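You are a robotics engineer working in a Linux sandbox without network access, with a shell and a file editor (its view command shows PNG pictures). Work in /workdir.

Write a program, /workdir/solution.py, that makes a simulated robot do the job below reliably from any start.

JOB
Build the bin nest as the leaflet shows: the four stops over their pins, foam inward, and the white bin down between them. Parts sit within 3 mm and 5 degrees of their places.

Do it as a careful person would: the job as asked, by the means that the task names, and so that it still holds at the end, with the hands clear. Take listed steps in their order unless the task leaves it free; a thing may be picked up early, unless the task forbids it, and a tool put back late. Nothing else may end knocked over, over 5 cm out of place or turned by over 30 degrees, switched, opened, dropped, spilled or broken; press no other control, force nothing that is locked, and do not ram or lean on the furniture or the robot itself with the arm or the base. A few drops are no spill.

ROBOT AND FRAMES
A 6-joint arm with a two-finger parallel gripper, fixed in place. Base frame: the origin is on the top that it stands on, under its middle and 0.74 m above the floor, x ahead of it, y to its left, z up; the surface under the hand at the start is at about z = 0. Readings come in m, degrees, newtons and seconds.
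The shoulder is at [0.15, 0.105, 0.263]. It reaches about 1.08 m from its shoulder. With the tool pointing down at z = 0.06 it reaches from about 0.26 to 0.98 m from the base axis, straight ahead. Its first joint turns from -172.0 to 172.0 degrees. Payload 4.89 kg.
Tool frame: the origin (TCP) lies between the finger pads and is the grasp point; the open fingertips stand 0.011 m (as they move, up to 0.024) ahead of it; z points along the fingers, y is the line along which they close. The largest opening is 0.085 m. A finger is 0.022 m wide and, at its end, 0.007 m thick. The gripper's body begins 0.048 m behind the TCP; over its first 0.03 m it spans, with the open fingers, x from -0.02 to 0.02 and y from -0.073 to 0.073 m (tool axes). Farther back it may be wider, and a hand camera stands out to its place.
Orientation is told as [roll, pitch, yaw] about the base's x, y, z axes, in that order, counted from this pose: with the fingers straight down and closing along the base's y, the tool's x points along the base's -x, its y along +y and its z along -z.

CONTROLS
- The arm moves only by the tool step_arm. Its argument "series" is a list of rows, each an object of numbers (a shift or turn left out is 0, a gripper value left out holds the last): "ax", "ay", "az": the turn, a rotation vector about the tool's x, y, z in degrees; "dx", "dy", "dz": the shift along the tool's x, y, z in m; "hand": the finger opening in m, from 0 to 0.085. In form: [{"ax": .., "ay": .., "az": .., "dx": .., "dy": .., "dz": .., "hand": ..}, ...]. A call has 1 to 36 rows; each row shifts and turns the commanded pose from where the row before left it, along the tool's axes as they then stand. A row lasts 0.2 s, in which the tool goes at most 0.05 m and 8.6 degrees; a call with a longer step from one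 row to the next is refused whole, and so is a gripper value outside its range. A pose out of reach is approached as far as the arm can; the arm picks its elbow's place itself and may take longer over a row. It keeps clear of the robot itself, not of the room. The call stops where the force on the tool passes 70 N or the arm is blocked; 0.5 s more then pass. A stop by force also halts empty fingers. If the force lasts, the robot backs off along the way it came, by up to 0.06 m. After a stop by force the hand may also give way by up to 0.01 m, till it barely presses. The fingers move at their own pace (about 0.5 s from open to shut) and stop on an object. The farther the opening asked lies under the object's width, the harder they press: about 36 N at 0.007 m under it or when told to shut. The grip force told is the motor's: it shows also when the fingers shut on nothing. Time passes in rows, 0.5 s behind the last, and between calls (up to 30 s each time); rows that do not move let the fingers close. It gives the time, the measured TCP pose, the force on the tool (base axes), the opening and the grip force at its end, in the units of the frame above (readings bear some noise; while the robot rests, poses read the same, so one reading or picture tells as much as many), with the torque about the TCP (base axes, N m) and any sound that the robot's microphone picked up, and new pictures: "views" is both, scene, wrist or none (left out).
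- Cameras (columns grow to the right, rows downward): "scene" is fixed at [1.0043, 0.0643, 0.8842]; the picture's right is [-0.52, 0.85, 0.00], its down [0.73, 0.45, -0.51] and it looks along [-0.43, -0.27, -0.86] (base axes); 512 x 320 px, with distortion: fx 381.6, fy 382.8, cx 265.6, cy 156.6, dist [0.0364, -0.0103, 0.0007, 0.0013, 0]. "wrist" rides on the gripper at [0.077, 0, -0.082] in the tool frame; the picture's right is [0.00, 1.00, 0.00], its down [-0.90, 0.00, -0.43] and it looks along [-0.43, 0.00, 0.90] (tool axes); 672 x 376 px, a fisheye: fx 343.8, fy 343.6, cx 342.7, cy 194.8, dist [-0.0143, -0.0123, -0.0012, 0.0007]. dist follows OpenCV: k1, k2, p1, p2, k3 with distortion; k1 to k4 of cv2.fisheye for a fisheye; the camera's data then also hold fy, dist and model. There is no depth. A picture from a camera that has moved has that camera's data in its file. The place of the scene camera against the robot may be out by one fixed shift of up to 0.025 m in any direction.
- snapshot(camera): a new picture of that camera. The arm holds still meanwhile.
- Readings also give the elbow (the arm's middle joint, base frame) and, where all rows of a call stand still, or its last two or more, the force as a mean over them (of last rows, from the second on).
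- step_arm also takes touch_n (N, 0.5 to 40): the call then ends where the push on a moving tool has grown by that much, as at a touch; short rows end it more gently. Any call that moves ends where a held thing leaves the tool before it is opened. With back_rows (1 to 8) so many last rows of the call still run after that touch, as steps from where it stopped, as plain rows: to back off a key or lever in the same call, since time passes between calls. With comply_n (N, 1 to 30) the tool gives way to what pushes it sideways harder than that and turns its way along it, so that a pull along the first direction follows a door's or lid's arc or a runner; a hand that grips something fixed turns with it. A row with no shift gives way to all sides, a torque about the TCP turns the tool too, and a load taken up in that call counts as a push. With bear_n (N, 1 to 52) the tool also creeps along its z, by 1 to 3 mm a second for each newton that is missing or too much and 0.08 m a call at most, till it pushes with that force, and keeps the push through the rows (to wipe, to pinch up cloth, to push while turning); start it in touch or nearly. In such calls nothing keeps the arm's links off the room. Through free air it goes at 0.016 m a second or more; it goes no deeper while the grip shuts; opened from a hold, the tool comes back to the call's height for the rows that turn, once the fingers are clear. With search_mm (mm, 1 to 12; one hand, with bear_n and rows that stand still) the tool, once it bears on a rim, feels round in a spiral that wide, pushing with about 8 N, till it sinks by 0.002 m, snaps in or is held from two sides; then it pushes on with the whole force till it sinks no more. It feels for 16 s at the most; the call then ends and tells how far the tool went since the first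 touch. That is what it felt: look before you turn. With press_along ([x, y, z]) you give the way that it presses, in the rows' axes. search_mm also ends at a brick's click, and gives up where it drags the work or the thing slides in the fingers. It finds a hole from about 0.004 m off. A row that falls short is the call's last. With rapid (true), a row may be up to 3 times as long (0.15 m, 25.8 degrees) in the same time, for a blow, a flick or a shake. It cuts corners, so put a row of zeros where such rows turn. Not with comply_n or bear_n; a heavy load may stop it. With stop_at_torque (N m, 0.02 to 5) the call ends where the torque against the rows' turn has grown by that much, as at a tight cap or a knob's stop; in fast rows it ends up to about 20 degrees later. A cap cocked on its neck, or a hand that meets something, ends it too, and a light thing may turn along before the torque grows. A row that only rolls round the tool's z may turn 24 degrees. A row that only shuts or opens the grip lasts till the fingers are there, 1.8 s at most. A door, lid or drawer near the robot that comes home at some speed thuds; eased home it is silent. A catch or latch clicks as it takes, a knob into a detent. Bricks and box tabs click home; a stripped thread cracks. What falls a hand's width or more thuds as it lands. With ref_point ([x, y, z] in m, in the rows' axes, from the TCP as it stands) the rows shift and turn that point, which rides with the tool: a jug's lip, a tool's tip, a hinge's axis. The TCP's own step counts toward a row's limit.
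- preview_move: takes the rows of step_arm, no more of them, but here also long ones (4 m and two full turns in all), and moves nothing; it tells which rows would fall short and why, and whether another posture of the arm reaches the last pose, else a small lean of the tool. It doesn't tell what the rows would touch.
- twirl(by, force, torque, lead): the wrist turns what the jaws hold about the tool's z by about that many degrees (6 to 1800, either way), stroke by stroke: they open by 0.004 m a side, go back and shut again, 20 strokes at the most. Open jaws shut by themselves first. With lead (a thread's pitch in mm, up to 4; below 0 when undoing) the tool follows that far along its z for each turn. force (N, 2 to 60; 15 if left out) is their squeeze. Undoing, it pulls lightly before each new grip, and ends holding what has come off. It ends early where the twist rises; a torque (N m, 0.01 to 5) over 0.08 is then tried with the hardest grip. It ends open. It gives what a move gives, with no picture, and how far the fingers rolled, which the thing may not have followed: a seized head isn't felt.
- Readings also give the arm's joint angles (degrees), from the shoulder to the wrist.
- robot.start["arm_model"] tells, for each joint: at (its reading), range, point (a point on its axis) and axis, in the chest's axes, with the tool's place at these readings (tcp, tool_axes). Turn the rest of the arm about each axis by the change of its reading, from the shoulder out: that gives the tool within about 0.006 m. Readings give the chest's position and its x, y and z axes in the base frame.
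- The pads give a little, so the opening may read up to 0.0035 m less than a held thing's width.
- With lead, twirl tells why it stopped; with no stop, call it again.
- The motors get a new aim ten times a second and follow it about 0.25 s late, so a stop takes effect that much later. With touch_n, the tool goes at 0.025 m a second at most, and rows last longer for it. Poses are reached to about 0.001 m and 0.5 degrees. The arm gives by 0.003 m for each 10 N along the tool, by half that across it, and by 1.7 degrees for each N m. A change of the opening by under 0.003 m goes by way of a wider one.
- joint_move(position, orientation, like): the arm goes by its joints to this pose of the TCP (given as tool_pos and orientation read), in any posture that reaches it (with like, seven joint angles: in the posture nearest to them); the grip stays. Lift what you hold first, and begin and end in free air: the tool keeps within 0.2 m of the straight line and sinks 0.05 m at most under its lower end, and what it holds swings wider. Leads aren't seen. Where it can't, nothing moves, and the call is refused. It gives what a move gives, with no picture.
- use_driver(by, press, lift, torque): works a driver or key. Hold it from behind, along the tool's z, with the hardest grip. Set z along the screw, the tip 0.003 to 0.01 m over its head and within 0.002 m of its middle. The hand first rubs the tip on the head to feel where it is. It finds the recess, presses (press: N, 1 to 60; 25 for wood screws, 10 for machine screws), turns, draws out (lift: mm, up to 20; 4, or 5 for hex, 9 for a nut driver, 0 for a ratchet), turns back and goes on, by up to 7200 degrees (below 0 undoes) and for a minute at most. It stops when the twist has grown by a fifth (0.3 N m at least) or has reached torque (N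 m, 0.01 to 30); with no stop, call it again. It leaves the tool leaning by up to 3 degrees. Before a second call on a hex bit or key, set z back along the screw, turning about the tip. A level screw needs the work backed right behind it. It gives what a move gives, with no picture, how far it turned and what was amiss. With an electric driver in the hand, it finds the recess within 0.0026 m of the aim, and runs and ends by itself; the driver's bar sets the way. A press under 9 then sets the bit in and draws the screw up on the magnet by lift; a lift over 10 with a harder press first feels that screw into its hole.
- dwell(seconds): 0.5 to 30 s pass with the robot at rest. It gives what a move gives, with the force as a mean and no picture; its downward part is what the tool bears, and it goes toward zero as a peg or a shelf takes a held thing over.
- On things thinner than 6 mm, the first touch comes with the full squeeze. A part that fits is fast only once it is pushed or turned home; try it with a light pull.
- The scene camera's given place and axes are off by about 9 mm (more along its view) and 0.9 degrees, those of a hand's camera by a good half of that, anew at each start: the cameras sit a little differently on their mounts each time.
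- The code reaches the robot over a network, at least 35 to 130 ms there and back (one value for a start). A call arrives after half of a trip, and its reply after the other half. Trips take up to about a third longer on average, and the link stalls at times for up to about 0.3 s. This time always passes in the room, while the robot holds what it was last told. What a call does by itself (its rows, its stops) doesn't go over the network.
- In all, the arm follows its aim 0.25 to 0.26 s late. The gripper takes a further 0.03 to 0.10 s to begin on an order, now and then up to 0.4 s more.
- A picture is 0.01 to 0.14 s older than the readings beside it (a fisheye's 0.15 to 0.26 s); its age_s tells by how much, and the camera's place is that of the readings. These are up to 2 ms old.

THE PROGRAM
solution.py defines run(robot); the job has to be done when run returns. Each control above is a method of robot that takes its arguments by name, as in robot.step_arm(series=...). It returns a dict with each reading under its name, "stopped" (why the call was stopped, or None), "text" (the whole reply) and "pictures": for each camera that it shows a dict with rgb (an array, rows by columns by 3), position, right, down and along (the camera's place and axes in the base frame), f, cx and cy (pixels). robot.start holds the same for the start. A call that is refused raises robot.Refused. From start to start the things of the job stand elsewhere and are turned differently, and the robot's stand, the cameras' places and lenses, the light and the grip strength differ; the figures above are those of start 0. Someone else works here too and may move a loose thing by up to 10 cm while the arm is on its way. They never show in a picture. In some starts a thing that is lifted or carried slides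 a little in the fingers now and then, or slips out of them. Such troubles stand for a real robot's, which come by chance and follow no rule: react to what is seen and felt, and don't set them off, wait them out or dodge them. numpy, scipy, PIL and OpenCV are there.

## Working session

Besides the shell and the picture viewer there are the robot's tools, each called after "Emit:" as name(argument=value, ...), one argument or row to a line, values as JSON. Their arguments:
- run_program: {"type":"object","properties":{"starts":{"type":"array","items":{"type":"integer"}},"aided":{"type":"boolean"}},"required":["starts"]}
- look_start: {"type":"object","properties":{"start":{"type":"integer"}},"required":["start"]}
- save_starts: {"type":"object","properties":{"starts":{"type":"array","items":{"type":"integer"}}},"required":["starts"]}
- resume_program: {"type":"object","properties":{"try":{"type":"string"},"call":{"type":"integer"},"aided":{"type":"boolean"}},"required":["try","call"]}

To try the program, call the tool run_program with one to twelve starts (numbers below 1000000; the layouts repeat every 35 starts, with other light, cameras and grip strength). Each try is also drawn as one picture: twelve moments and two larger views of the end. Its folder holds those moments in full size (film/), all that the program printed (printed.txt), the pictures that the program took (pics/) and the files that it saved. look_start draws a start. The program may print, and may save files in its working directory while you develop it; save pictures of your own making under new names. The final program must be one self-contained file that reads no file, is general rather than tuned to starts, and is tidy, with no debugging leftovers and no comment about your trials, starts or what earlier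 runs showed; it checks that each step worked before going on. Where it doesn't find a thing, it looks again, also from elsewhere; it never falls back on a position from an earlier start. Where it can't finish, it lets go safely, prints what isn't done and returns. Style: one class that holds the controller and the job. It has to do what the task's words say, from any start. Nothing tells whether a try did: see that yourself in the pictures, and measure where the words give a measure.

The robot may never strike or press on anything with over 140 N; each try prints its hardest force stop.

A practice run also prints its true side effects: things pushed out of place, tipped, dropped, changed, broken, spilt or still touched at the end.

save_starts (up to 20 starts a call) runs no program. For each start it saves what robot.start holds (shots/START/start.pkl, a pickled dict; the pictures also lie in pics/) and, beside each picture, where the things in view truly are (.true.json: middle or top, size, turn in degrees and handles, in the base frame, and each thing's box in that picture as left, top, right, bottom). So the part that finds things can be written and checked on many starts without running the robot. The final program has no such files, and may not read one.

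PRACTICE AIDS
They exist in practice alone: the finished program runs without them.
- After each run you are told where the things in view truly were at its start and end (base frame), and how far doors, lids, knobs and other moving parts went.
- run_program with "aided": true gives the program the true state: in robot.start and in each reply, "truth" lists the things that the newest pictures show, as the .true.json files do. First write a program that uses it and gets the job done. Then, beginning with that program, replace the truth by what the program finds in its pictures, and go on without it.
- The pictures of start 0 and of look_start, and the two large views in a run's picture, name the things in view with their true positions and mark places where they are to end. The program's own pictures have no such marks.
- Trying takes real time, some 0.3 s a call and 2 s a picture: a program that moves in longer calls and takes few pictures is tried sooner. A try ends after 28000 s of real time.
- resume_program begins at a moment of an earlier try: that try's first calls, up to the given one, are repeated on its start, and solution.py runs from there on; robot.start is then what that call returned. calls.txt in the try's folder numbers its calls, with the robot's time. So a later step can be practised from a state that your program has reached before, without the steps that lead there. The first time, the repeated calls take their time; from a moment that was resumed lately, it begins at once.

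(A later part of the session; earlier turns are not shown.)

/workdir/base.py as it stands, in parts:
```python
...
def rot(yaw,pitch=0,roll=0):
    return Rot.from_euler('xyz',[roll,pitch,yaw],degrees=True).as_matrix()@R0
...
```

Emit:
run_program(
  starts=[0],
  aided=true,
)

```text
start 0: the program ran to its end; ended at 105 s after 88 calls; force stops 0; side effects: none; picture: runs/005_start0/film.png
truly, at the start (base frame, m): padded stop middle [0.714, -0.107, 0.017], turned -150.0 degrees; padded stop middle [0.869, -0.235, 0.017], turned -101.0 degrees; padded stop middle [0.758, -0.251, 0.017], turned 44.0 degrees; padded stop middle [0.342, -0.147, 0.017], turned 64.0 degrees; empty parts bin middle [0.241, -0.38, 0.033], turned -149.0 degrees; nest plate middle [0.55, -0.29, 0.012], turned 180.0 degrees; leaflet middle [0.594, -0.626, 0.133], turned 178.0 degrees
truly, at the end (base frame, m): padded stop middle [0.714, -0.107, 0.017], turned -150.0 degrees; padded stop middle [0.869, -0.235, 0.017], turned -101.0 degrees; padded stop middle [0.758, -0.251, 0.017], turned 44.0 degrees; padded stop middle [0.342, -0.147, 0.017], turned 64.0 degrees; empty parts bin middle [0.241, -0.38, 0.033], turned -149.0 degrees; nest plate middle [0.55, -0.29, 0.012], turned 180.0 degrees; leaflet middle [0.594, -0.626, 0.133], turned 178.0 degrees
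188, 0.0742] [0.1, -29.7, 30.1]
go [ 0.7261 -0.1102  0.0704] -> [0.7242, -0.1106, 0.0716] [0.1, -0.3, -15.3] [0.2, 0.3, -0.2] [0.01, 0.01, -0.03] 0.0854 0.1 None 65.3
  after dwell [0.7242, -0.1107, 0.0715] [0.1, -0.3, -15.2]
go [ 0.7202 -0.1178  0.0704] -> [0.7209, -0.118, 0.0702] [-0.1, 0.1, -60.2] [0.3, -0.3, 0.8] [-0.03, -0.03, 0.02] 0.0854 0.0 None 68.5
  after dwell [0.7209, -0.1179, 0.0702] [-0.1, 0.2, -60.0]
go [ 0.6994 -0.0818  0.0729] -> [0.699, -0.0818, 0.0727] [-0.2, -34.9, -59.8] [0.7, 0.7, -0.3] [0.01, 0.02, 0.01] 0.0854 0.0 None 71.4
  after dwell [0.6992, -0.0817, 0.0723] [-0.3, -34.9, -59.8]
go [ 0.7108 -0.1191  0.0704] -> [0.7104, -0.1186, 0.0704] [0.5, 0.0, -105.1] [0.1, -0.8, -0.6] [0.01, 0.0, 0.03] 0.0854 0.1 None 74.8
  after dwell [0.7104, -0.1186, 0.0704] [0.5, 0.0, -105.0]
go [ 0.7032 -0.1132  0.0704] -> [0.7041, -0.114, 0.0705] [0.0, -0.2, -149.9] [-0.2, 0.3, 0.2] [0.0, -0.03, -0.01] 0.0854 0.0 None 78.2
  after dwell [0.7042, -0.114, 0.0705] [0.0, -0.1, -149.9]
go [ 0.7392 -0.0924  0.0729] -> [0.7383, -0.093, 0.0725] [0.2, -34.9, -150.2] [-0.4, -0.5, 0.2] [0.0, -0.02, 0.01] 0.0854 0.2 None 81.1
  after dwell [0.7384, -0.0929, 0.0723] [0.1, -34.9, -150.1]
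go [ 0.4 -0.3  0.2] -> [0.4003, -0.3004, 0.2014] [-0.1, 0.3, -59.0] [-0.1, -0.8, 0.9] [0.04, -0.01, 0.0] 0.0854 0.0 None 85.6
go [ 0.2319 -0.3649  0.1667] -> [0.2335, -0.3636, 0.1663] [0.0, 0.2, -59.0] [-0.3, -0.7, 0.0] [-0.01, 0.0, -0.01] 0.0854 0.1 None 87.3
  after dwell [0.2338, -0.3636, 0.1663] [-0.1, 0.3, -59.0]
go [ 0.2582 -0.4086  0.1632] -> [0.2569, -0.4093, 0.1633] [-0.3, 24.7, -58.9] [0.2, 0.5, 0.6] [-0.01, 0.01, 0.01] 0.0854 0.0 None 90.2
  after dwell [0.2569, -0.4094, 0.1634] [-0.2, 24.6, -59.0]
go [ 0.2119 -0.3316  0.1536] -> [0.2116, -0.3304, 0.1541] [0.3, -20.0, -59.2] [-0.6, 0.3, 1.3] [-0.02, -0.02, 0.02] 0.0854 0.0 None 93.4
  after dwell [0.2116, -0.3306, 0.1539] [0.3, -20.0, -59.2]
go [ 0.2124 -0.3972  0.1632] -> [0.213, -0.3971, 0.1636] [-0.2, 24.9, -149.1] [0.1, -0.4, 0.0] [0.02, -0.02, 0.01] 0.0854 0.1 None 97.9
  after dwell [0.2129, -0.3971, 0.1636] [-0.1, 24.9, -148.9]
go [ 0.2561 -0.3709  0.1667] -> [0.2573, -0.37, 0.167] [-0.1, -0.2, -149.5] [0.4, 0.3, 0.7] [-0.03, 0.04, -0.01] 0.0854 0.2 None 100.8
  after dwell [0.2572, -0.3702, 0.167] [-0.1, -0.1, -149.4]
go [ 0.2501 -0.3435  0.1618] -> [0.25, -0.3452, 0.1612] [0.0, -10.1, -103.5] [0.8, 0.5, 0.1] [0.02, 0.03, -0.01] 0.0854 0.0 None 103.9
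  after dwell [0.2501, -0.3451, 0.1611] [0.0, -10.1, -103.7]
```

```bash
cd /workdir; cat > vis0.py <<'E'
import numpy as np, cv2
from scipy.spatial.transform import Rotation as Rot
from scipy.ndimage import map_coordinates
from scipy.optimize import least_squares
class Cam:
    def __init__(s,pic,fix=np.zeros(9)):
        s.pic=pic; R=np.array([pic['right'],pic['down'],pic['along']]).T
        u,_,vt=np.linalg.svd(R); R=u@vt
        s.R=R@Rot.from_rotvec(fix[3:6]).as_matrix(); s.p=np.array(pic['position'])+R@fix[:3]
        s.f=np.array([pic['f'],pic['fy']])*(1+fix[6]); s.c=np.array([pic['cx'],pic['cy']])+fix[7:9]*1000; s.k=pic['dist']
    def proj(s,P):
        q=(P-s.p)@s.R
        r=np.hypot(q[...,0],q[...,1])+1e-12; t=np.arctan2(r,q[...,2]); t2=t*t;k=s.k
        d=t*(1+t2*(k[0]+t2*(k[1]+t2*(k[2]+t2*k[3]))))
        return q[...,:2]*(d/r)[...,None]*s.f+s.c
def place(x):
    R=Rot.from_euler('xyz',[x[3],x[4],x[5]]).as_matrix(); return R,np.array(x[:3])
def prism(prof,w):
    """convex xz profile extruded along y; returns edges and halfspaces"""
    prof=np.array(prof); n=len(prof); E=[];H=[]
    c=prof.mean(0)
    for i in range(n):
        a,b=prof[i],prof[(i+1)%n]
        for y in (-w/2,w/2): E.append([[a[0],y,a[1]],[b[0],y,b[1]]])
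        E.append([[a[0],-w/2,a[1]],[a[0],w/2,a[1]]])
        nn=np.array([b[1]-a[1],a[0]-b[0]]); nn/=np.linalg.norm(nn)
        if nn@(a-c)<0: nn=-nn
        H.append([nn[0],0,nn[1],nn@a])
    H+= [[0,1,0,w/2],[0,-1,0,w/2]]
    return E,np.array(H)
def hidden(P,eye,solids,eps=2e-4):
    out=np.zeros(len(P),bool); D=eye-P
    for H in solids:
        a=D@H[:,:3].T; b=H[:,3]-eps-P@H[:,:3].T
        t=b/np.where(abs(a)<1e-12,1e-12,a)
        lo=np.where(a<0,t,0).max(1); hi=np.where(a>=0,t,1).min(1)
        out|=np.maximum(lo,0)<hi
    return out
def sample(E,n):
    E=np.array(E); t=(np.arange(n)+0.5)/n*0.8+0.1
    P=E[:,None,0]+(E[:,1]-E[:,0])[:,None]*t[None,:,None]
    T=np.repeat((E[:,1]-E[:,0])[:,None],n,1); T=T/np.linalg.norm(T,axis=2,keepdims=True)
    return P.reshape(-1,3),T.reshape(-1,3)
def circle(c,r,n=12):
    a=np.arange(n)*2*np.pi/n
    return np.array(c)+r*np.c_[np.cos(a),np.sin(a),0*a],np.c_[-np.sin(a),np.cos(a),0*a]
def search(img,uv,nrm,rng,gam=1.0):
    s=np.arange(-rng-1.5,rng+1.51,0.25)
    pts=uv[:,None]+nrm[:,None]*s[None,:,None]
    v=np.stack([map_coordinates(img[...,c],[pts[...,1],pts[...,0]],order=3,mode='nearest',prefilter=False) for c in range(3)],-1)
    g=np.linalg.norm(v[:,4:]-v[:,:-4],axis=2); s=s[2:-2]
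    pk=(g[:,1:-1]>=g[:,:-2])&(g[:,1:-1]>g[:,2:])
    sc=np.where(pk,g[:,1:-1]*np.exp(-0.5*(s[1:-1]/rng)**2*2),0)
    i=sc.argmax(1)+1; j=np.arange(len(uv))
    a,b,c=g[j,i-1],g[j,i],g[j,i+1]
    off=s[i]+0.25*0.5*(a-c)/np.minimum(a-2*b+c,-1e-9)
    return off,np.where(sc.max(1)>0,b,0)
def fingers(uv):
    return (uv[:,1]>258)&(((uv[:,0]<232)&(uv[:,0]>50))|((uv[:,0]>442)&(uv[:,0]<625)))|(uv[:,0]<4)|(uv[:,0]>667)|(uv[:,1]<4)|(uv[:,1]>371)
E
cat > meas.py <<'E'
import pickle,sys
from vis0 import *
L=pickle.load(open('runs/005_start0/log.pkl','rb'))
from base import rot
for l in L[::5]:
    R=rot(l['ori'][2],l['ori'][1],l['ori'][0]); p=l['pic']
    print(np.round(R.T@(p['position']-l['pos']),4),np.round(R.T@p['along'],4),np.round(R.T@p['right'],4))
par=dict(c0=0,c1=0,c2=0,c3=0,c4=0,c5=0,c6=0,c7=0,c8=0,
 px=.55,py=-.29,pa=np.pi,pl=.27,pw=.25,pz=.010,
 pinx=.1035,pinx2=.1175,piny=.100,piny2=.114,pinz=.024,
 sx=.714,sy=-.107,sa=np.radians(-150),sp=0,sz=0,xu0=-.0075,xu1=-.0035,t=.004,w=.0285,H=.034,xf=-.0285,wf=.0285,zf0=0.001,zf1=.032,zf2=.032,zf3=.028,cx=.003,h1=.004,h2=.018,hr=.0035,
 bx=.241,by=-.38,ba=np.radians(-149),bl=.127,bw=.12,bh=.066,bt=.0055,bl0=.127,bw0=.12)
keys=list(par); x=np.array([par[k] for k in keys],float)
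def models(x):
    p=dict(zip(keys,x)); M={}
    E,H=prism([[-p['pl']/2,0],[p['pl']/2,0],[p['pl']/2,p['pz']],[-p['pl']/2,p['pz']]],p['pw'])
    E=[e for e in E if e[0][2]>0 and e[1][2]>0]
    M['plate']=(sample(E,30),[H],place([p['px'],p['py'],0,0,0,p['pa']]))
    M['pins']=M['plate']
    E1,H1=prism([[p['xu1'],0],[.0285,0],[.0285,p['t']],[p['xu1'],p['t']]],p['w'])
    E2,H2=prism([[p['xu0'],0],[p['xu1'],0],[p['xu1'],p['H']],[p['xu0'],p['H']]],p['w'])
    E3,H3=prism([[p['xf'],p['zf0']],[p['xu0'],p['zf0']],[p['xu0'],p['zf1']],[p['xf']+p['cx'],p['zf2']],[p['xf'],p['zf3']]],p['wf'])
    P,T=sample(E1+E2+E3,8)
    cs=[circle([p[h],0,p['t']],p['hr']) for h in ('h1','h2')]
    M['stop']=((np.vstack([P]+[c[0] for c in cs]),np.vstack([T]+[c[1] for c in cs])),[H1,H2,H3],place([p['sx'],p['sy'],p['sz'],0,p['sp'],p['sa']]))
    def rect(l,w,z):
        c=[[l/2,w/2,z],[-l/2,w/2,z],[-l/2,-w/2,z],[l/2,-w/2,z]]; return [[c[i],c[(i+1)%4]] for i in range(4)]
    E,H=prism([[-p['bl']/2,0],[p['bl']/2,0],[p['bl']/2,p['bh']],[-p['bl']/2,p['bh']]],p['bw'])
    H=H.copy(); H[:,3]-=0.002
    M['bin']=(sample(rect(p['bl'],p['bw'],p['bh'])+rect(p['bl']-2*p['bt'],p['bw']-2*p['bt'],p['bh'])+rect(p['bl0'],p['bw0'],0),15),[H],place([p['bx'],p['by'],0,0,0,p['ba']]))
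    pins=np.array([[s*p[k],0,p['pinz']] for s in(1,-1) for k in('pinx','pinx2')]+[[0,s*p[k],p['pinz']] for s in(1,-1) for k in('piny','piny2')])
    R,t=M['plate'][2]
    return M,pins@R.T+t
fixed=sys.argv[1].split(',')
free=[i for i,k in enumerate(keys) if k not in fixed]
for it,rng in enumerate((9,8,6,4,3,3,2,2,2)):
    M,pins=models(x); obs=[]
    for l in L:
        cam=Cam(l['pic'],x[:9]); (P,T),S,(R,t)=M[l['name']]
        img=l['pic']['rgb'].astype(float)
        W=P@R.T+t; uv=cam.proj(W); d=cam.proj(W+1e-4*T@R.T)-uv; d/=np.linalg.norm(d,axis=1,keepdims=True); n=np.c_[-d[:,1],d[:,0]]
        ok=~hidden(P,R.T@(cam.p-t),S)&~fingers(uv)
        if it<2 and l['name'] in('stop','bin'): ok&=False
        off,g=search(img,uv,n,rng); ok&=g>4
        pu=[];pi=[]
        if l['name'] in('plate','pins') and it>=2:
            G=cv2.GaussianBlur(img.mean(2),(0,0),1.0)
            for k,q in enumerate(cam.proj(pins)):
                if fingers(q[None])[0] or q[1]>365 or q[1]<8 or q[0]<8 or q[0]>660: continue
                u,v=np.round(q).astype(int); r=5 if l['name']=='plate' else 7
                w=G[v-r:v+r+1,u-r:u+r+1]; m=np.median(w); ww=np.clip(w-(m+w.max())/2,0,None)
                if w.max()-m<15: continue
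                yy,xx=np.mgrid[-r:r+1,-r:r+1]; pu.append([u+(ww*xx).sum()/ww.sum(),v+(ww*yy).sum()/ww.sum()]); pi.append(k)
        obs.append((l,np.where(ok)[0],(uv+n*off[:,None])[ok],n[ok],pi,np.array(pu).reshape(-1,2)))
    def res(y,split=False):
        z=x.copy(); z[free]=y; M,pins=models(z); out=[]
        for l,i,q,n,pi,pu in obs:
            cam=Cam(l['pic'],z[:9]); (P,T),S,(R,t)=M[l['name']]
            out.append(((cam.proj(P[i]@R.T+t)-q)*n).sum(1)); out.append((cam.proj(pins[pi])-pu).ravel())
        if split: return out
        return np.concatenate(out+[(y-x[free])*100])
    r=least_squares(res,x[free],loss='cauchy',f_scale=max(0.3,rng/6),x_scale=1e-3,max_nfev=15); x[free]=r.x
o=res(x[free],True)
print([ (l['name'],round(float(np.median(abs(a))),2),round(float(np.median(abs(b))),2) if len(b) else None) for l,a,b in zip(L,o[::2],o[1::2])])
print({k:round(float(np.degrees(v) if k in('c3','c4','c5','pa','sa','sp','ba') else v*1000),2) for k,v in zip(keys,x)})
M,pins=models(x); ims=[]
for l,i,q,n,pi,pu in obs:
    if l['name']!='stop': continue
    cam=Cam(l['pic'],x[:9]); (P,T),S,(R,t)=M[l['name']]
    im=cv2.resize((255*(l['pic']['rgb'][110:280,255:425,::-1]/255)**.6).astype(np.uint8),None,fx=3,fy=3,interpolation=cv2.INTER_CUBIC)
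    for u in cam.proj(P[i]@R.T+t): cv2.circle(im,tuple(np.round((u-[255,110]+.5)*3-.5).astype(int)),1,(0,0,255),-1)
    ims.append(im)
cv2.imwrite('pics/z.png',np.vstack([np.hstack(ims[i:i+3]) for i in (0,3,6)]))
E
time python3 meas.py c6,c7,c8,sz; python3 meas.py sz | tail -2
```

```text
[ 0.0761  0.0008 -0.0818] [-4.314e-01  7.000e-04  9.021e-01] [ 9.e-04  1.e+00 -4.e-04]
[ 0.0781 -0.0003 -0.0811] [-4.297e-01 -9.000e-04  9.030e-01] [-8.e-04  1.e+00  6.e-04]
[ 0.0762  0.0007 -0.0809] [-0.4311 -0.0011  0.9023] [-9.e-04  1.e+00  7.e-04]
[ 0.0757 -0.0001 -0.0805] [-0.4297  0.0011  0.9029] [ 4.e-04  1.e+00 -1.e-03]
[ 0.0782  0.     -0.0808] [-4.310e-01 -2.000e-04  9.024e-01] [-6.e-04  1.e+00 -2.e-04]
[ 0.078   0.0002 -0.0808] [-4.307e-01 -3.000e-04  9.025e-01] [-6.0000e-04  1.0001e+00  1.0000e-04]
[ 0.0782  0.     -0.0808] [-4.310e-01 -2.000e-04  9.024e-01] [-6.e-04  1.e+00 -2.e-04]
[ 0.078   0.0002 -0.0808] [-4.307e-01 -3.000e-04  9.025e-01] [-6.0000e-04  1.0001e+00  1.0000e-04]Traceback (most recent call last):
  File "/workdir/meas.py", line 62, in <module>
    r=least_squares(res,x[free],loss='cauchy',f_scale=max(0.3,rng/6),x_scale=1e-3,max_nfev=15); x[free]=r.x
    return func(*args, **kwargs)
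    result = trf(vector_fun.fun, vector_fun.jac, x0, f0, J0, lb, ub, ftol, xtol,
                 gtol, max_nfev, x_scale, loss_function, tr_solver,
                 tr_options.copy(), verbose, callback=callback_wrapped)
    return trf_no_bounds(
        fun, jac, x0, f0, J0, ftol, xtol, gtol, max_nfev, x_scale,
        loss_function, tr_solver, tr_options, verbose, callback=callback)
    f_new = fun(x_new)
    self._update_fun()
    ~~~~~~~~~~~~~~~~^^
    self.f = self.fun_wrapped(xp_copy(self.x))
             ~~~~~~~~~~~~~~~~^^^^^^^^^^^^^^^^^
    return np.atleast_1d(self.fun(x))
                         ~~~~~~~~^^^
    return self.f(x, *self.args, **self.kwargs)
           ~~~~~~^^^^^^^^^^^^^^^^^^^^^^^^^^^^^^
  File "/workdir/meas.py", line 56, in res
    z=x.copy(); z[free]=y; M,pins=models(z); out=[]
                                  ~~~~~~^^^
  File "/workdir/meas.py", line 18, in models
    M['plate']=(sample(E,30),[H],place([p['px'],p['py'],0,0,0,p['pa']]))
                ~~~~~~^^^^^^
  File "/workdir/vis0.py", line 41, in sample
    P=E[:,None,0]+(E[:,1]-E[:,0])[:,None]*t[None,:,None]
      ~^^^^^^^^^^
IndexError: too many indices for array: array is 1-dimensional, but 2 were indexed

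real	0m2.240s
user	0m1.600s
sys	0m0.758s
Traceback (most recent call last):
  File "/workdir/meas.py", line 62, in <module>
    r=least_squares(res,x[free],loss='cauchy',f_scale=max(0.3,rng/6),x_scale=1e-3,max_nfev=15); x[free]=r.x
  File "/workdir/meas.py", line 56, in res
    z=x.copy(); z[free]=y; M,pins=models(z); out=[]
                                  ~~~~~~^^^
  File "/workdir/meas.py", line 18, in models
    M['plate']=(sample(E,30),[H],place([p['px'],p['py'],0,0,0,p['pa']]))
                ~~~~~~^^^^^^
  File "/workdir/vis0.py", line 41, in sample
    P=E[:,None,0]+(E[:,1]-E[:,0])[:,None]*t[None,:,None]
      ~^^^^^^^^^^
IndexError: too many indices for array: array is 1-dimensional, but 2 were indexed
```

View /workdir/pics/z.png

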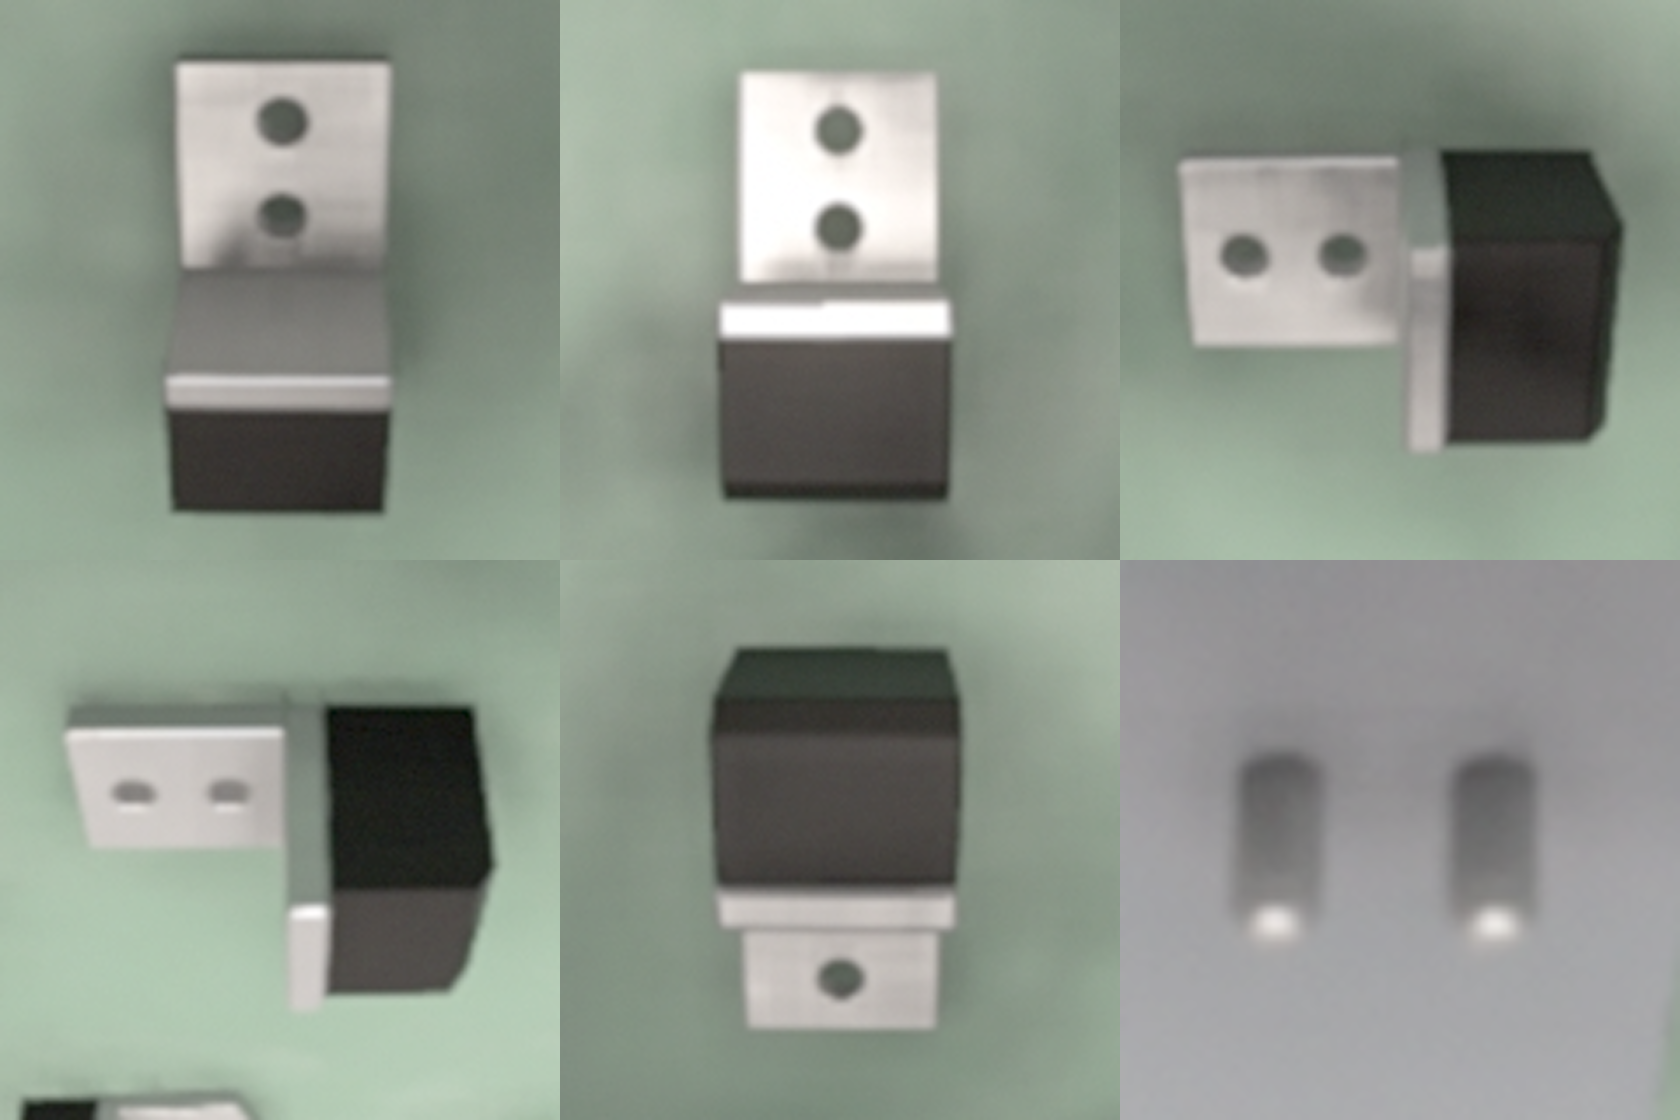

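```bash
cd /workdir; cat > chk.py <<'E'
import pickle,sys
from vis0 import *
from base import rot
L=pickle.load(open('runs/005_start0/log.pkl','rb'))
A=[];y=[];rv=[]
Rc=np.array([[0,1,0],[-.9026,0,-.4305],[-.4305,0,.9026]]).T
for l in L:
    R=rot(l['ori'][2],l['ori'][1],l['ori'][0]); p=l['pic']
    A.append(np.c_[R,np.eye(3)]); y.append(p['position']-l['pos'])
    rv.append(Rot.from_matrix(Cam(p).R@(R@Rc).T).as_rotvec(degrees=True))
A=np.vstack(A);y=np.concatenate(y)
s=np.linalg.lstsq(A,y,rcond=None)[0]; print(np.round(s*1000,2),np.std(A@s-y)*1000); print(np.mean(rv,0),np.std(rv,0))
E
python3 chk.py
sed -i "s/E=\[e for e in E if e\[0\]\[2\]>0 and e\[1\]\[2\]>0\]/E=[E[i] for i in (6,7,8,11)]/; s/^for l in L\[::5\]:/for l in []:/; s/x_scale=1e-3,max_nfev=15/x_scale='jac',max_nfev=15/; s/(y-x\[free\])\*100/(y-x[free])*1000/" meas.py
time python3 meas.py c6,c7,c8,sz 2>&1 | tail -3; python3 meas.py sz 2>&1| tail -2
```

```text
[ 7.695e+01  1.000e-02 -8.130e+01  1.090e+00  6.600e-01 -1.600e-01] 0.16330316148984128
[-0.00327617 -0.01106155  0.00943091] [0.02821205 0.03275599 0.03824123]
[('plate', 0.16, 0.15), ('plate', 0.22, 0.13), ('plate', 0.24, 0.27), ('plate', 0.46, 0.09), ('plate', 0.22, 0.22), ('plate', 0.27, 0.09), ('plate', 0.25, 0.18), ('plate', 0.17, 0.15), ('plate', 0.25, 0.12), ('pins', 0.84, 0.36), ('pins', 0.48, 0.27), ('pins', 0.14, 0.22), ('pins', 0.22, 0.23), ('stop', 0.28, None), ('stop', 0.36, None), ('stop', 0.39, None), ('stop', 0.5, None), ('stop', 0.39, None), ('stop', 0.4, None), ('stop', 0.41, None), ('stop', 0.23, None), ('stop', 0.35, None), ('bin', 0.18, None), ('bin', 0.16, None), ('bin', 0.16, None), ('bin', 0.14, None), ('bin', 0.14, None), ('bin', 0.14, None)]
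{'c0': 2.48, 'c1': -2.93, 'c2': -1.15, 'c3': 0.16, 'c4': -0.13, 'c5': -0.22, 'c6': 0.0, 'c7': 0.0, 'c8': 0.0, 'px': 551.11, 'py': -289.16, 'pa': 179.98, 'pl': 268.81, 'pw': 248.71, 'pz': 11.07, 'pinx': 99.52, 'pinx2': 113.55, 'piny': 95.96, 'piny2': 109.96, 'pinz': 23.16, 'sx': 714.94, 'sy': -106.37, 'sa': -150.1, 'sp': -1.39, 'sz': 0.0, 'xu0': -7.19, 'xu1': -2.11, 't': 5.15, 'w': 28.19, 'H': 33.45, 'xf': -28.64, 'wf': 28.53, 'zf0': 0.78, 'zf1': 33.51, 'zf2': 31.24, 'zf3': 27.9, 'cx': 2.7, 'h1': 6.11, 'h2': 20.09, 'hr': 3.45, 'bx': 242.41, 'by': -378.85, 'ba': -149.2, 'bl': 126.4, 'bw': 119.48, 'bh': 65.3, 'bt': 5.64, 'bl0': 125.83, 'bw0': 119.73}
[('plate', 0.13, 0.17), ('plate', 0.23, 0.13), ('plate', 0.23, 0.23), ('plate', 0.36, 0.16), ('plate', 0.18, 0.25), ('plate', 0.28, 0.17), ('plate', 0.26, 0.2), ('plate', 0.16, 0.11), ('plate', 0.25, 0.11), ('pins', 0.86, 0.27), ('pins', 0.42, 0.22), ('pins', 0.17, 0.24), ('pins', 0.14, 0.55), ('stop', 0.29, None), ('stop', 0.35, None), ('stop', 0.43, None), ('stop', 0.51, None), ('stop', 0.39, None), ('stop', 0.4, None), ('stop', 0.43, None), ('stop', 0.23, None), ('stop', 0.32, None), ('bin', 0.18, None), ('bin', 0.17, None), ('bin', 0.17, None), ('bin', 0.14, None), ('bin', 0.14, None), ('bin', 0.15, None)]
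{'c0': 2.44, 'c1': -2.87, 'c2': 0.19, 'c3': 0.09, 'c4': -0.12, 'c5': -0.25, 'c6': -4.14, 'c7': 0.0, 'c8': 0.49, 'px': 551.1, 'py': -289.14, 'pa': 180.03, 'pl': 268.57, 'pw': 248.54, 'pz': 11.23, 'pinx': 99.48, 'pinx2': 113.5, 'piny': 95.94, 'piny2': 109.91, 'pinz': 23.16, 'sx': 715.05, 'sy': -106.31, 'sa': -150.06, 'sp': -1.49, 'sz': 0.0, 'xu0': -6.97, 'xu1': -1.93, 't': 5.2, 'w': 28.06, 'H': 33.39, 'xf': -28.34, 'wf': 28.38, 'zf0': 0.89, 'zf1': 33.47, 'zf2': 31.24, 'zf3': 27.88, 'cx': 2.72, 'h1': 6.21, 'h2': 20.13, 'hr': 3.43, 'bx': 242.41, 'by': -378.86, 'ba': -149.16, 'bl': 126.11, 'bw': 119.21, 'bh': 65.34, 'bt': 5.63, 'bl0': 125.58, 'bw0': 119.5}
real	0m35.774s
user	0m44.853s
sys	0m0.558s
```

View /workdir/pics/z.png

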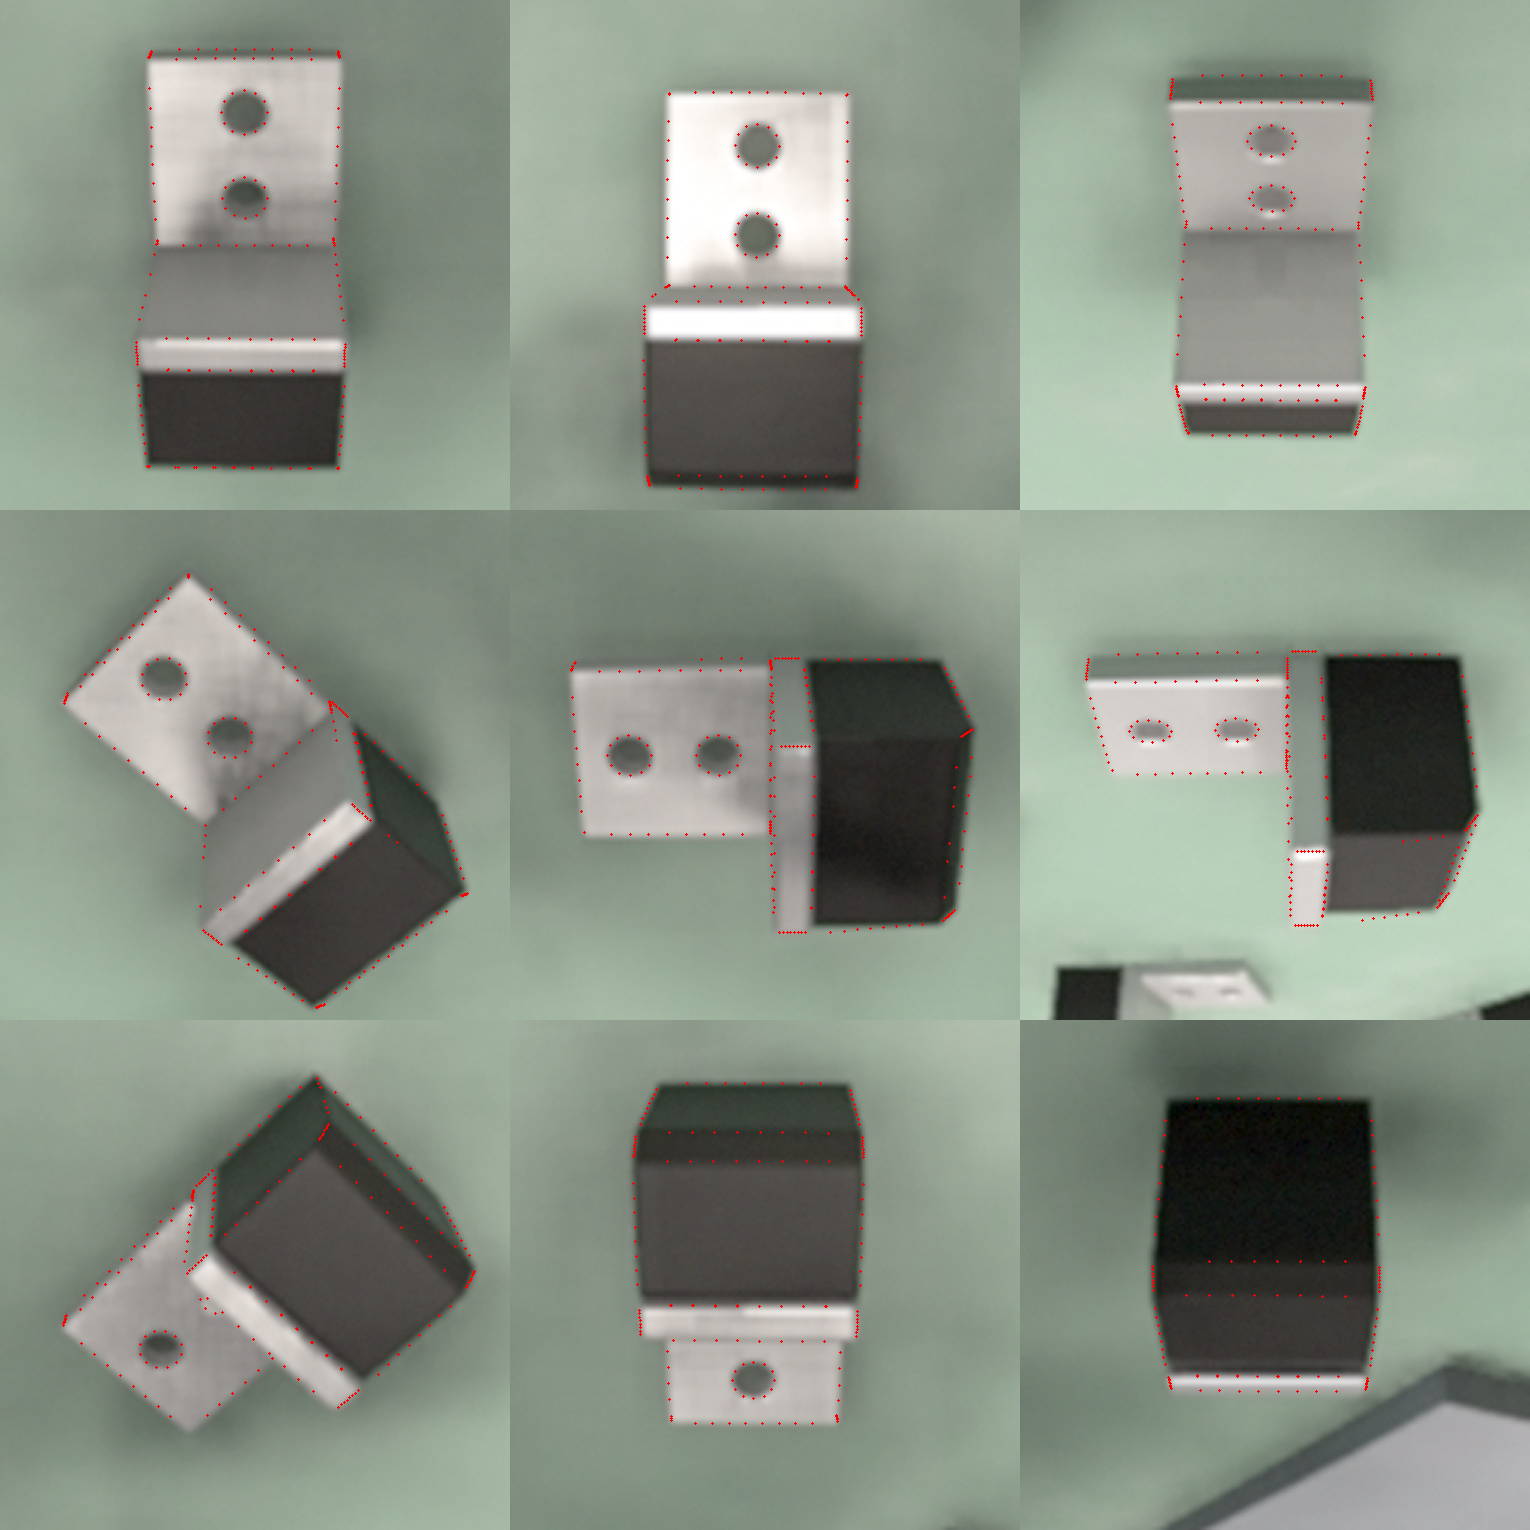

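```bash
cd /workdir; sed -i "s/xu0=-.0075,xu1=-.0035,t=.004/xu0=-.007,xu1=-.002,t=.005/; s/zf1=.032,zf2=.032/zf1=.0305,zf2=.0305/; s/h1=.004,h2=.018/h1=.006,h2=.020/; s/pinx=.1035,pinx2=.1175,piny=.100,piny2=.114/pinx=.0995,pinx2=.1135,piny=.096,piny2=.110/; s/sp=0,/sp=-0.024,/; s/sx=.714,sy=-.107/sx=.715,sy=-.1064/; s/px=.55,py=-.29/px=.5511,py=-.2893/;s/bx=.241,by=-.38/bx=.2424,by=-.379/; s/c0=0,c1=0,c2=0/c0=.0025,c1=-.003,c2=-.001/; s/(9,8,6,4,3,3,2,2,2)/(4,4,3,3,2,2,2)/" meas.py; python3 meas.py c6,c7,c8 2>&1 | tail -1
cat > base2.py <<'E'
import numpy as np, cv2, pickle
from scipy.spatial.transform import Rotation as Rot
R0=np.diag([-1.,1.,-1.])
def rot(yaw,pitch=0,roll=0):
    return Rot.from_euler('xyz',[roll,pitch,yaw],degrees=True).as_matrix()@R0
def uv(a): return np.array([np.cos(np.radians(a)),np.sin(np.radians(a)),0])
class B:
    def __init__(s,robot):
        s.r=robot; s.last=robot.start; s.log=[]; s.cmd=s.pose()
    def pose(s):
        o=s.last['orientation']
        return np.array(s.last['tool_pos'],float), rot(o[2],o[1],o[0])
    def rows(s,p,R,step=0.045,turn=8,hand=None):
        p0,Ra=s.cmd
        rv=Rot.from_matrix(Ra.T@R).as_rotvec(degrees=True)
        n=int(max(1,np.ceil(np.linalg.norm(p-p0)/step),np.ceil(np.linalg.norm(rv)/turn)))
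        out=[];Rc=Ra
        for i in range(n):
            d=Rc.T@((p-p0)/n)
            row=dict(dx=d[0],dy=d[1],dz=d[2],ax=rv[0]/n,ay=rv[1]/n,az=rv[2]/n)
            if hand is not None: row['hand']=hand
            out.append({k:float(v) for k,v in row.items()})
            Rc=Rc@Rot.from_rotvec(rv/n,degrees=True).as_matrix()
        return out
    def show(s,tag):
        L=s.last
        print(tag,'->',L['tool_pos'],L['orientation'],L['contact_force'],L['torque'],L['opening'],L['grasp_force'],L['stopped'],L['time_s'],L['joint angles'][6])
    def go(s,p,R,step=0.045,hand=None,**kw):
        p=np.array(p,float)
        rows=s.rows(p,R,step=step,hand=hand)
        for i in range(0,len(rows),36):
            s.last=s.r.step_arm(series=rows[i:i+36],**kw)
        s.cmd=s.pose() if s.last['stopped'] else (p,R)
        s.show(f'go {np.round(p,4)}')
        return s.last
    def hand(s,w):
        s.last=L=s.r.step_arm(series=[{'hand':w}])
        s.show(f'hand {w}')
    def snap(s,name,cam='wrist'):
        s.last=r=s.r.step_arm(series=[{'dx':0}]*2,views=cam); s.show('snap '+name)
        pic=r['pictures'][cam]
        s.log.append(dict(name=name,pic=pic,pos=s.last['tool_pos'],ori=s.last['orientation'],truth=r.get('truth'),opening=s.last['opening']))
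        return r
    def save(s):
        pickle.dump(s.log,open('log.pkl','wb'))
E
cat base2.py > solution.py; cat >> solution.py <<'E'
def run(robot):
    b=B(robot)
    T=robot.start['truth']; Z=np.array([0,0,1.])
    stops=[t for t in T if 'stop' in t['name']]
    C=np.array([.55,-.29,0])
    plan=[(0,90,30,-90),(1,180,79,0),(2,0,-136,-180),(3,-90,-116,90)]
    for k,(i,out,gy,py) in enumerate(plan):
        t=stops[i]; c=np.array(t['centre'])*[1,1,0]
        gx=[-0.010,-0.010,-0.007,-0.013][k]
        g=c+gx*uv(t['yaw']); zt=0.027
        if k==3: b.go(b.cmd[0],rot(-100))
        b.go(g+0.08*Z,rot(gy),hand=0.055); b.snap('pre')
        b.go(g+zt*Z,rot(gy),step=0.02); b.snap('at')
        b.hand(0.0); b.snap('held')
        b.go(g+0.085*Z,rot(gy),step=0.02); b.snap('held')
        d=(0.0995 if out in(0,180) else 0.096)-0.0061+gx
        q=C+d*uv(out)
        if k==3: b.go(q+0.085*Z,rot(0))
        b.go(q+0.085*Z,rot(py))
        b.go(q+(zt+0.028)*Z,rot(py),step=0.02); b.snap('held')
        e=q+(zt+0.028)*Z-b.pose()[0]; e[2]=0
        b.go(q+e+(zt+0.028)*Z,rot(py))
        r=b.go(q+e+(zt+0.004)*Z,rot(py),step=0.003,touch_n=8); print(r['text']); b.snap('in')
        b.hand(0.045); b.snap('in')
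        b.go(q+0.09*Z,rot(py),step=0.02); b.snap('in')
    t=[t for t in T if 'bin' in t['name']][0]; c=np.array(t['centre'])*[1,1,0]
    gy=t['yaw']+180; off=0.057
    g=c+off*uv(gy+90)
    b.go(b.cmd[0]+0.04*Z,rot(gy)); b.go(g+0.13*Z,rot(gy),hand=0.04); b.snap('bin')
    b.go(g+0.066*Z,rot(gy),step=0.02); b.snap('bin'); b.hand(0); b.snap('bin')
    b.go(g+0.125*Z,rot(gy),step=0.01); b.snap('bin')
    q=C+off*uv(90)
    b.go(q+0.125*Z,rot(0),step=0.025); b.snap('bin')
    r=b.go(q+0.068*Z,rot(0),step=0.004,touch_n=8); b.snap('bin')
    b.hand(0.03); b.snap('bin'); b.go(q+0.15*Z,rot(0),step=0.02); b.snap('bin')
    b.go(C+[0.03,0,0.22],rot(0,25)); r=b.snap('end'); print(r['truth'])
    b.save()
E
```

```text
{'c0': 2.5, 'c1': -2.94, 'c2': -1.11, 'c3': 0.16, 'c4': -0.13, 'c5': -0.25, 'c6': 0.0, 'c7': 0.0, 'c8': 0.0, 'px': 551.12, 'py': -289.15, 'pa': 180.01, 'pl': 268.79, 'pw': 248.69, 'pz': 11.06, 'pinx': 99.52, 'pinx2': 113.55, 'piny': 95.96, 'piny2': 109.96, 'pinz': 23.14, 'sx': 714.93, 'sy': -106.39, 'sa': -150.11, 'sp': -1.4, 'sz': 0.17, 'xu0': -7.28, 'xu1': -2.14, 't': 4.94, 'w': 28.26, 'H': 33.22, 'xf': -28.64, 'wf': 28.68, 'zf0': 0.64, 'zf1': 31.14, 'zf2': 31.29, 'zf3': 27.65, 'cx': 2.92, 'h1': 6.09, 'h2': 20.06, 'hr': 3.45, 'bx': 242.42, 'by': -378.85, 'ba': -149.16, 'bl': 126.38, 'bw': 119.46, 'bh': 65.29, 'bt': 5.64, 'bl0': 125.8, 'bw0': 119.73}
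```

Emit:
run_program(
  starts=[0],
  aided=true,
)

```text
start 0: the program ran to its end; ended at 130 s after 93 calls; force stops 0; side effects: none; picture: runs/006_start0/film.png
truly, at the start (base frame, m): padded stop middle [0.714, -0.107, 0.017], turned -150.0 degrees; padded stop middle [0.869, -0.235, 0.017], turned -101.0 degrees; padded stop middle [0.758, -0.251, 0.017], turned 44.0 degrees; padded stop middle [0.342, -0.147, 0.017], turned 64.0 degrees; empty parts bin middle [0.241, -0.38, 0.033], turned -149.0 degrees; nest plate middle [0.55, -0.29, 0.012], turned 180.0 degrees; leaflet middle [0.594, -0.626, 0.133], turned 178.0 degrees
truly, at the end (base frame, m): padded stop middle [0.743, -0.174, 0.017], turned -143.0 degrees; padded stop middle [0.457, -0.29, 0.029], turned -180.0 degrees; padded stop middle [0.643, -0.29, 0.029], turned 0.0 degrees; padded stop middle [0.378, -0.226, 0.015], turned 103.0 degrees; empty parts bin middle [0.551, -0.288, 0.045], turned -180.0 degrees; nest plate middle [0.55, -0.29, 0.012], turned -180.0 degrees; leaflet middle [0.594, -0.626, 0.133], turned 178.0 degrees
2] [0.0, -0.1, 31.1] [0.2, -0.5, -2.9] [0.12, 0.07, 0.01] 0.006 35.2 None 115.4 -118.4
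go [ 0.55  -0.233  0.125] -> [0.5508, -0.2334, 0.1245] [-0.1, -0.2, 0.2] [-0.4, 0.2, -2.9] [0.15, 0.04, 0.0] 0.006 35.3 None 119.1 -39.9
snap bin -> [0.5504, -0.2335, 0.1242] [-0.1, -0.2, 0.2] [-0.7, 0.1, -3.1] [0.17, -0.01, -0.01] 0.006 34.8 None 120.1 -40.0
go [ 0.55  -0.233  0.068] -> [0.5485, -0.233, 0.1053] [-0.1, -0.2, 0.2] [0.5, -0.3, -3.4] [0.14, 0.01, 0.03] 0.006 35.1 stopped in row 7: the force on the tool changed by as much as was asked; the commanded pose now lies on the row's line, as far along as the tool got 122.1 -40.0
snap bin -> [0.5484, -0.233, 0.1053] [-0.1, -0.2, 0.2] [0.3, 0.1, -2.3] [0.15, 0.01, -0.01] 0.006 35.2 None 123.1 -40.0
hand 0.03 -> [0.5485, -0.2331, 0.1054] [-0.1, -0.2, 0.2] [0.2, -0.1, -0.2] [-0.01, 0.02, 0.01] 0.0299 0.0 None 124.2 -40.0
snap bin -> [0.5484, -0.233, 0.1052] [-0.1, -0.2, 0.2] [0.1, 0.7, -0.6] [0.02, -0.01, 0.0] 0.0299 0.1 None 125.2 -40.0
go [ 0.55  -0.233  0.15 ] -> [0.549, -0.2323, 0.1497] [0.2, -0.1, -0.3] [-0.2, 0.1, -0.2] [0.01, 0.0, 0.01] 0.0299 0.0 None 126.3 -39.5
snap bin -> [0.5493, -0.2324, 0.1505] [0.2, 0.0, -0.3] [0.1, 0.3, 0.3] [0.0, 0.01, -0.02] 0.0299 0.1 None 127.3 -39.5
go [ 0.58 -0.29  0.22] -> [0.5799, -0.2881, 0.2204] [-0.2, 25.1, -0.3] [0.2, 0.0, 0.4] [0.03, 0.01, 0.0] 0.0299 0.1 None 128.8 -33.1
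snap end -> [0.5799, -0.2882, 0.2202] [-0.2, 25.1, -0.4] [-0.1, -0.7, -0.5] [0.02, 0.0, 0.0] 0.0299 0.1 None 129.8 -33.1
[{'name': 'padded stop', 'centre': [0.743, -0.174, 0.017], 'size': [0.057, 0.029, 0.034], 'yaw': -143.0, 'tilt': 1, 'foot_top_z': [0.0, 0.035]}, {'name': 'padded stop', 'centre': [0.457, -0.29, 0.029], 'size': [0.057, 0.029, 0.034], 'yaw': -180.0, 'tilt': 1, 'foot_top_z': [0.012, 0.047]}, {'name': 'padded stop', 'centre': [0.643, -0.29, 0.029], 'size': [0.057, 0.029, 0.034], 'yaw': 0.0, 'tilt': 1, 'foot_top_z': [0.012, 0.046]}, {'name': 'padded stop', 'centre': [0.378, -0.226, 0.015], 'size': [0.057, 0.029, 0.034], 'yaw': 103.0, 'tilt': 90, 'foot_top_z': [0.0, 0.029]}, {'name': 'empty parts bin', 'centre': [0.551, -0.288, 0.045], 'size': [0.127, 0.12, 0.066], 'yaw': -180.0, 'tilt': 0, 'foot_top_z': [0.012, 0.078]}, {'name': 'nest plate', 'centre': [0.55, -0.29, 0.012], 'size': [0.27, 0.25, 0.024], 'yaw': -180.0, 'tilt': 0, 'foot_top_z': [0.0, 0.024]}, {'name': 'leaflet', 'centre': [0.594, -0.626, 0.133], 'size': [0.42, 0.193, 0.265], 'yaw': 178.0, 'tilt': 0, 'foot_top_z': [0.0, 0.265]}]
```

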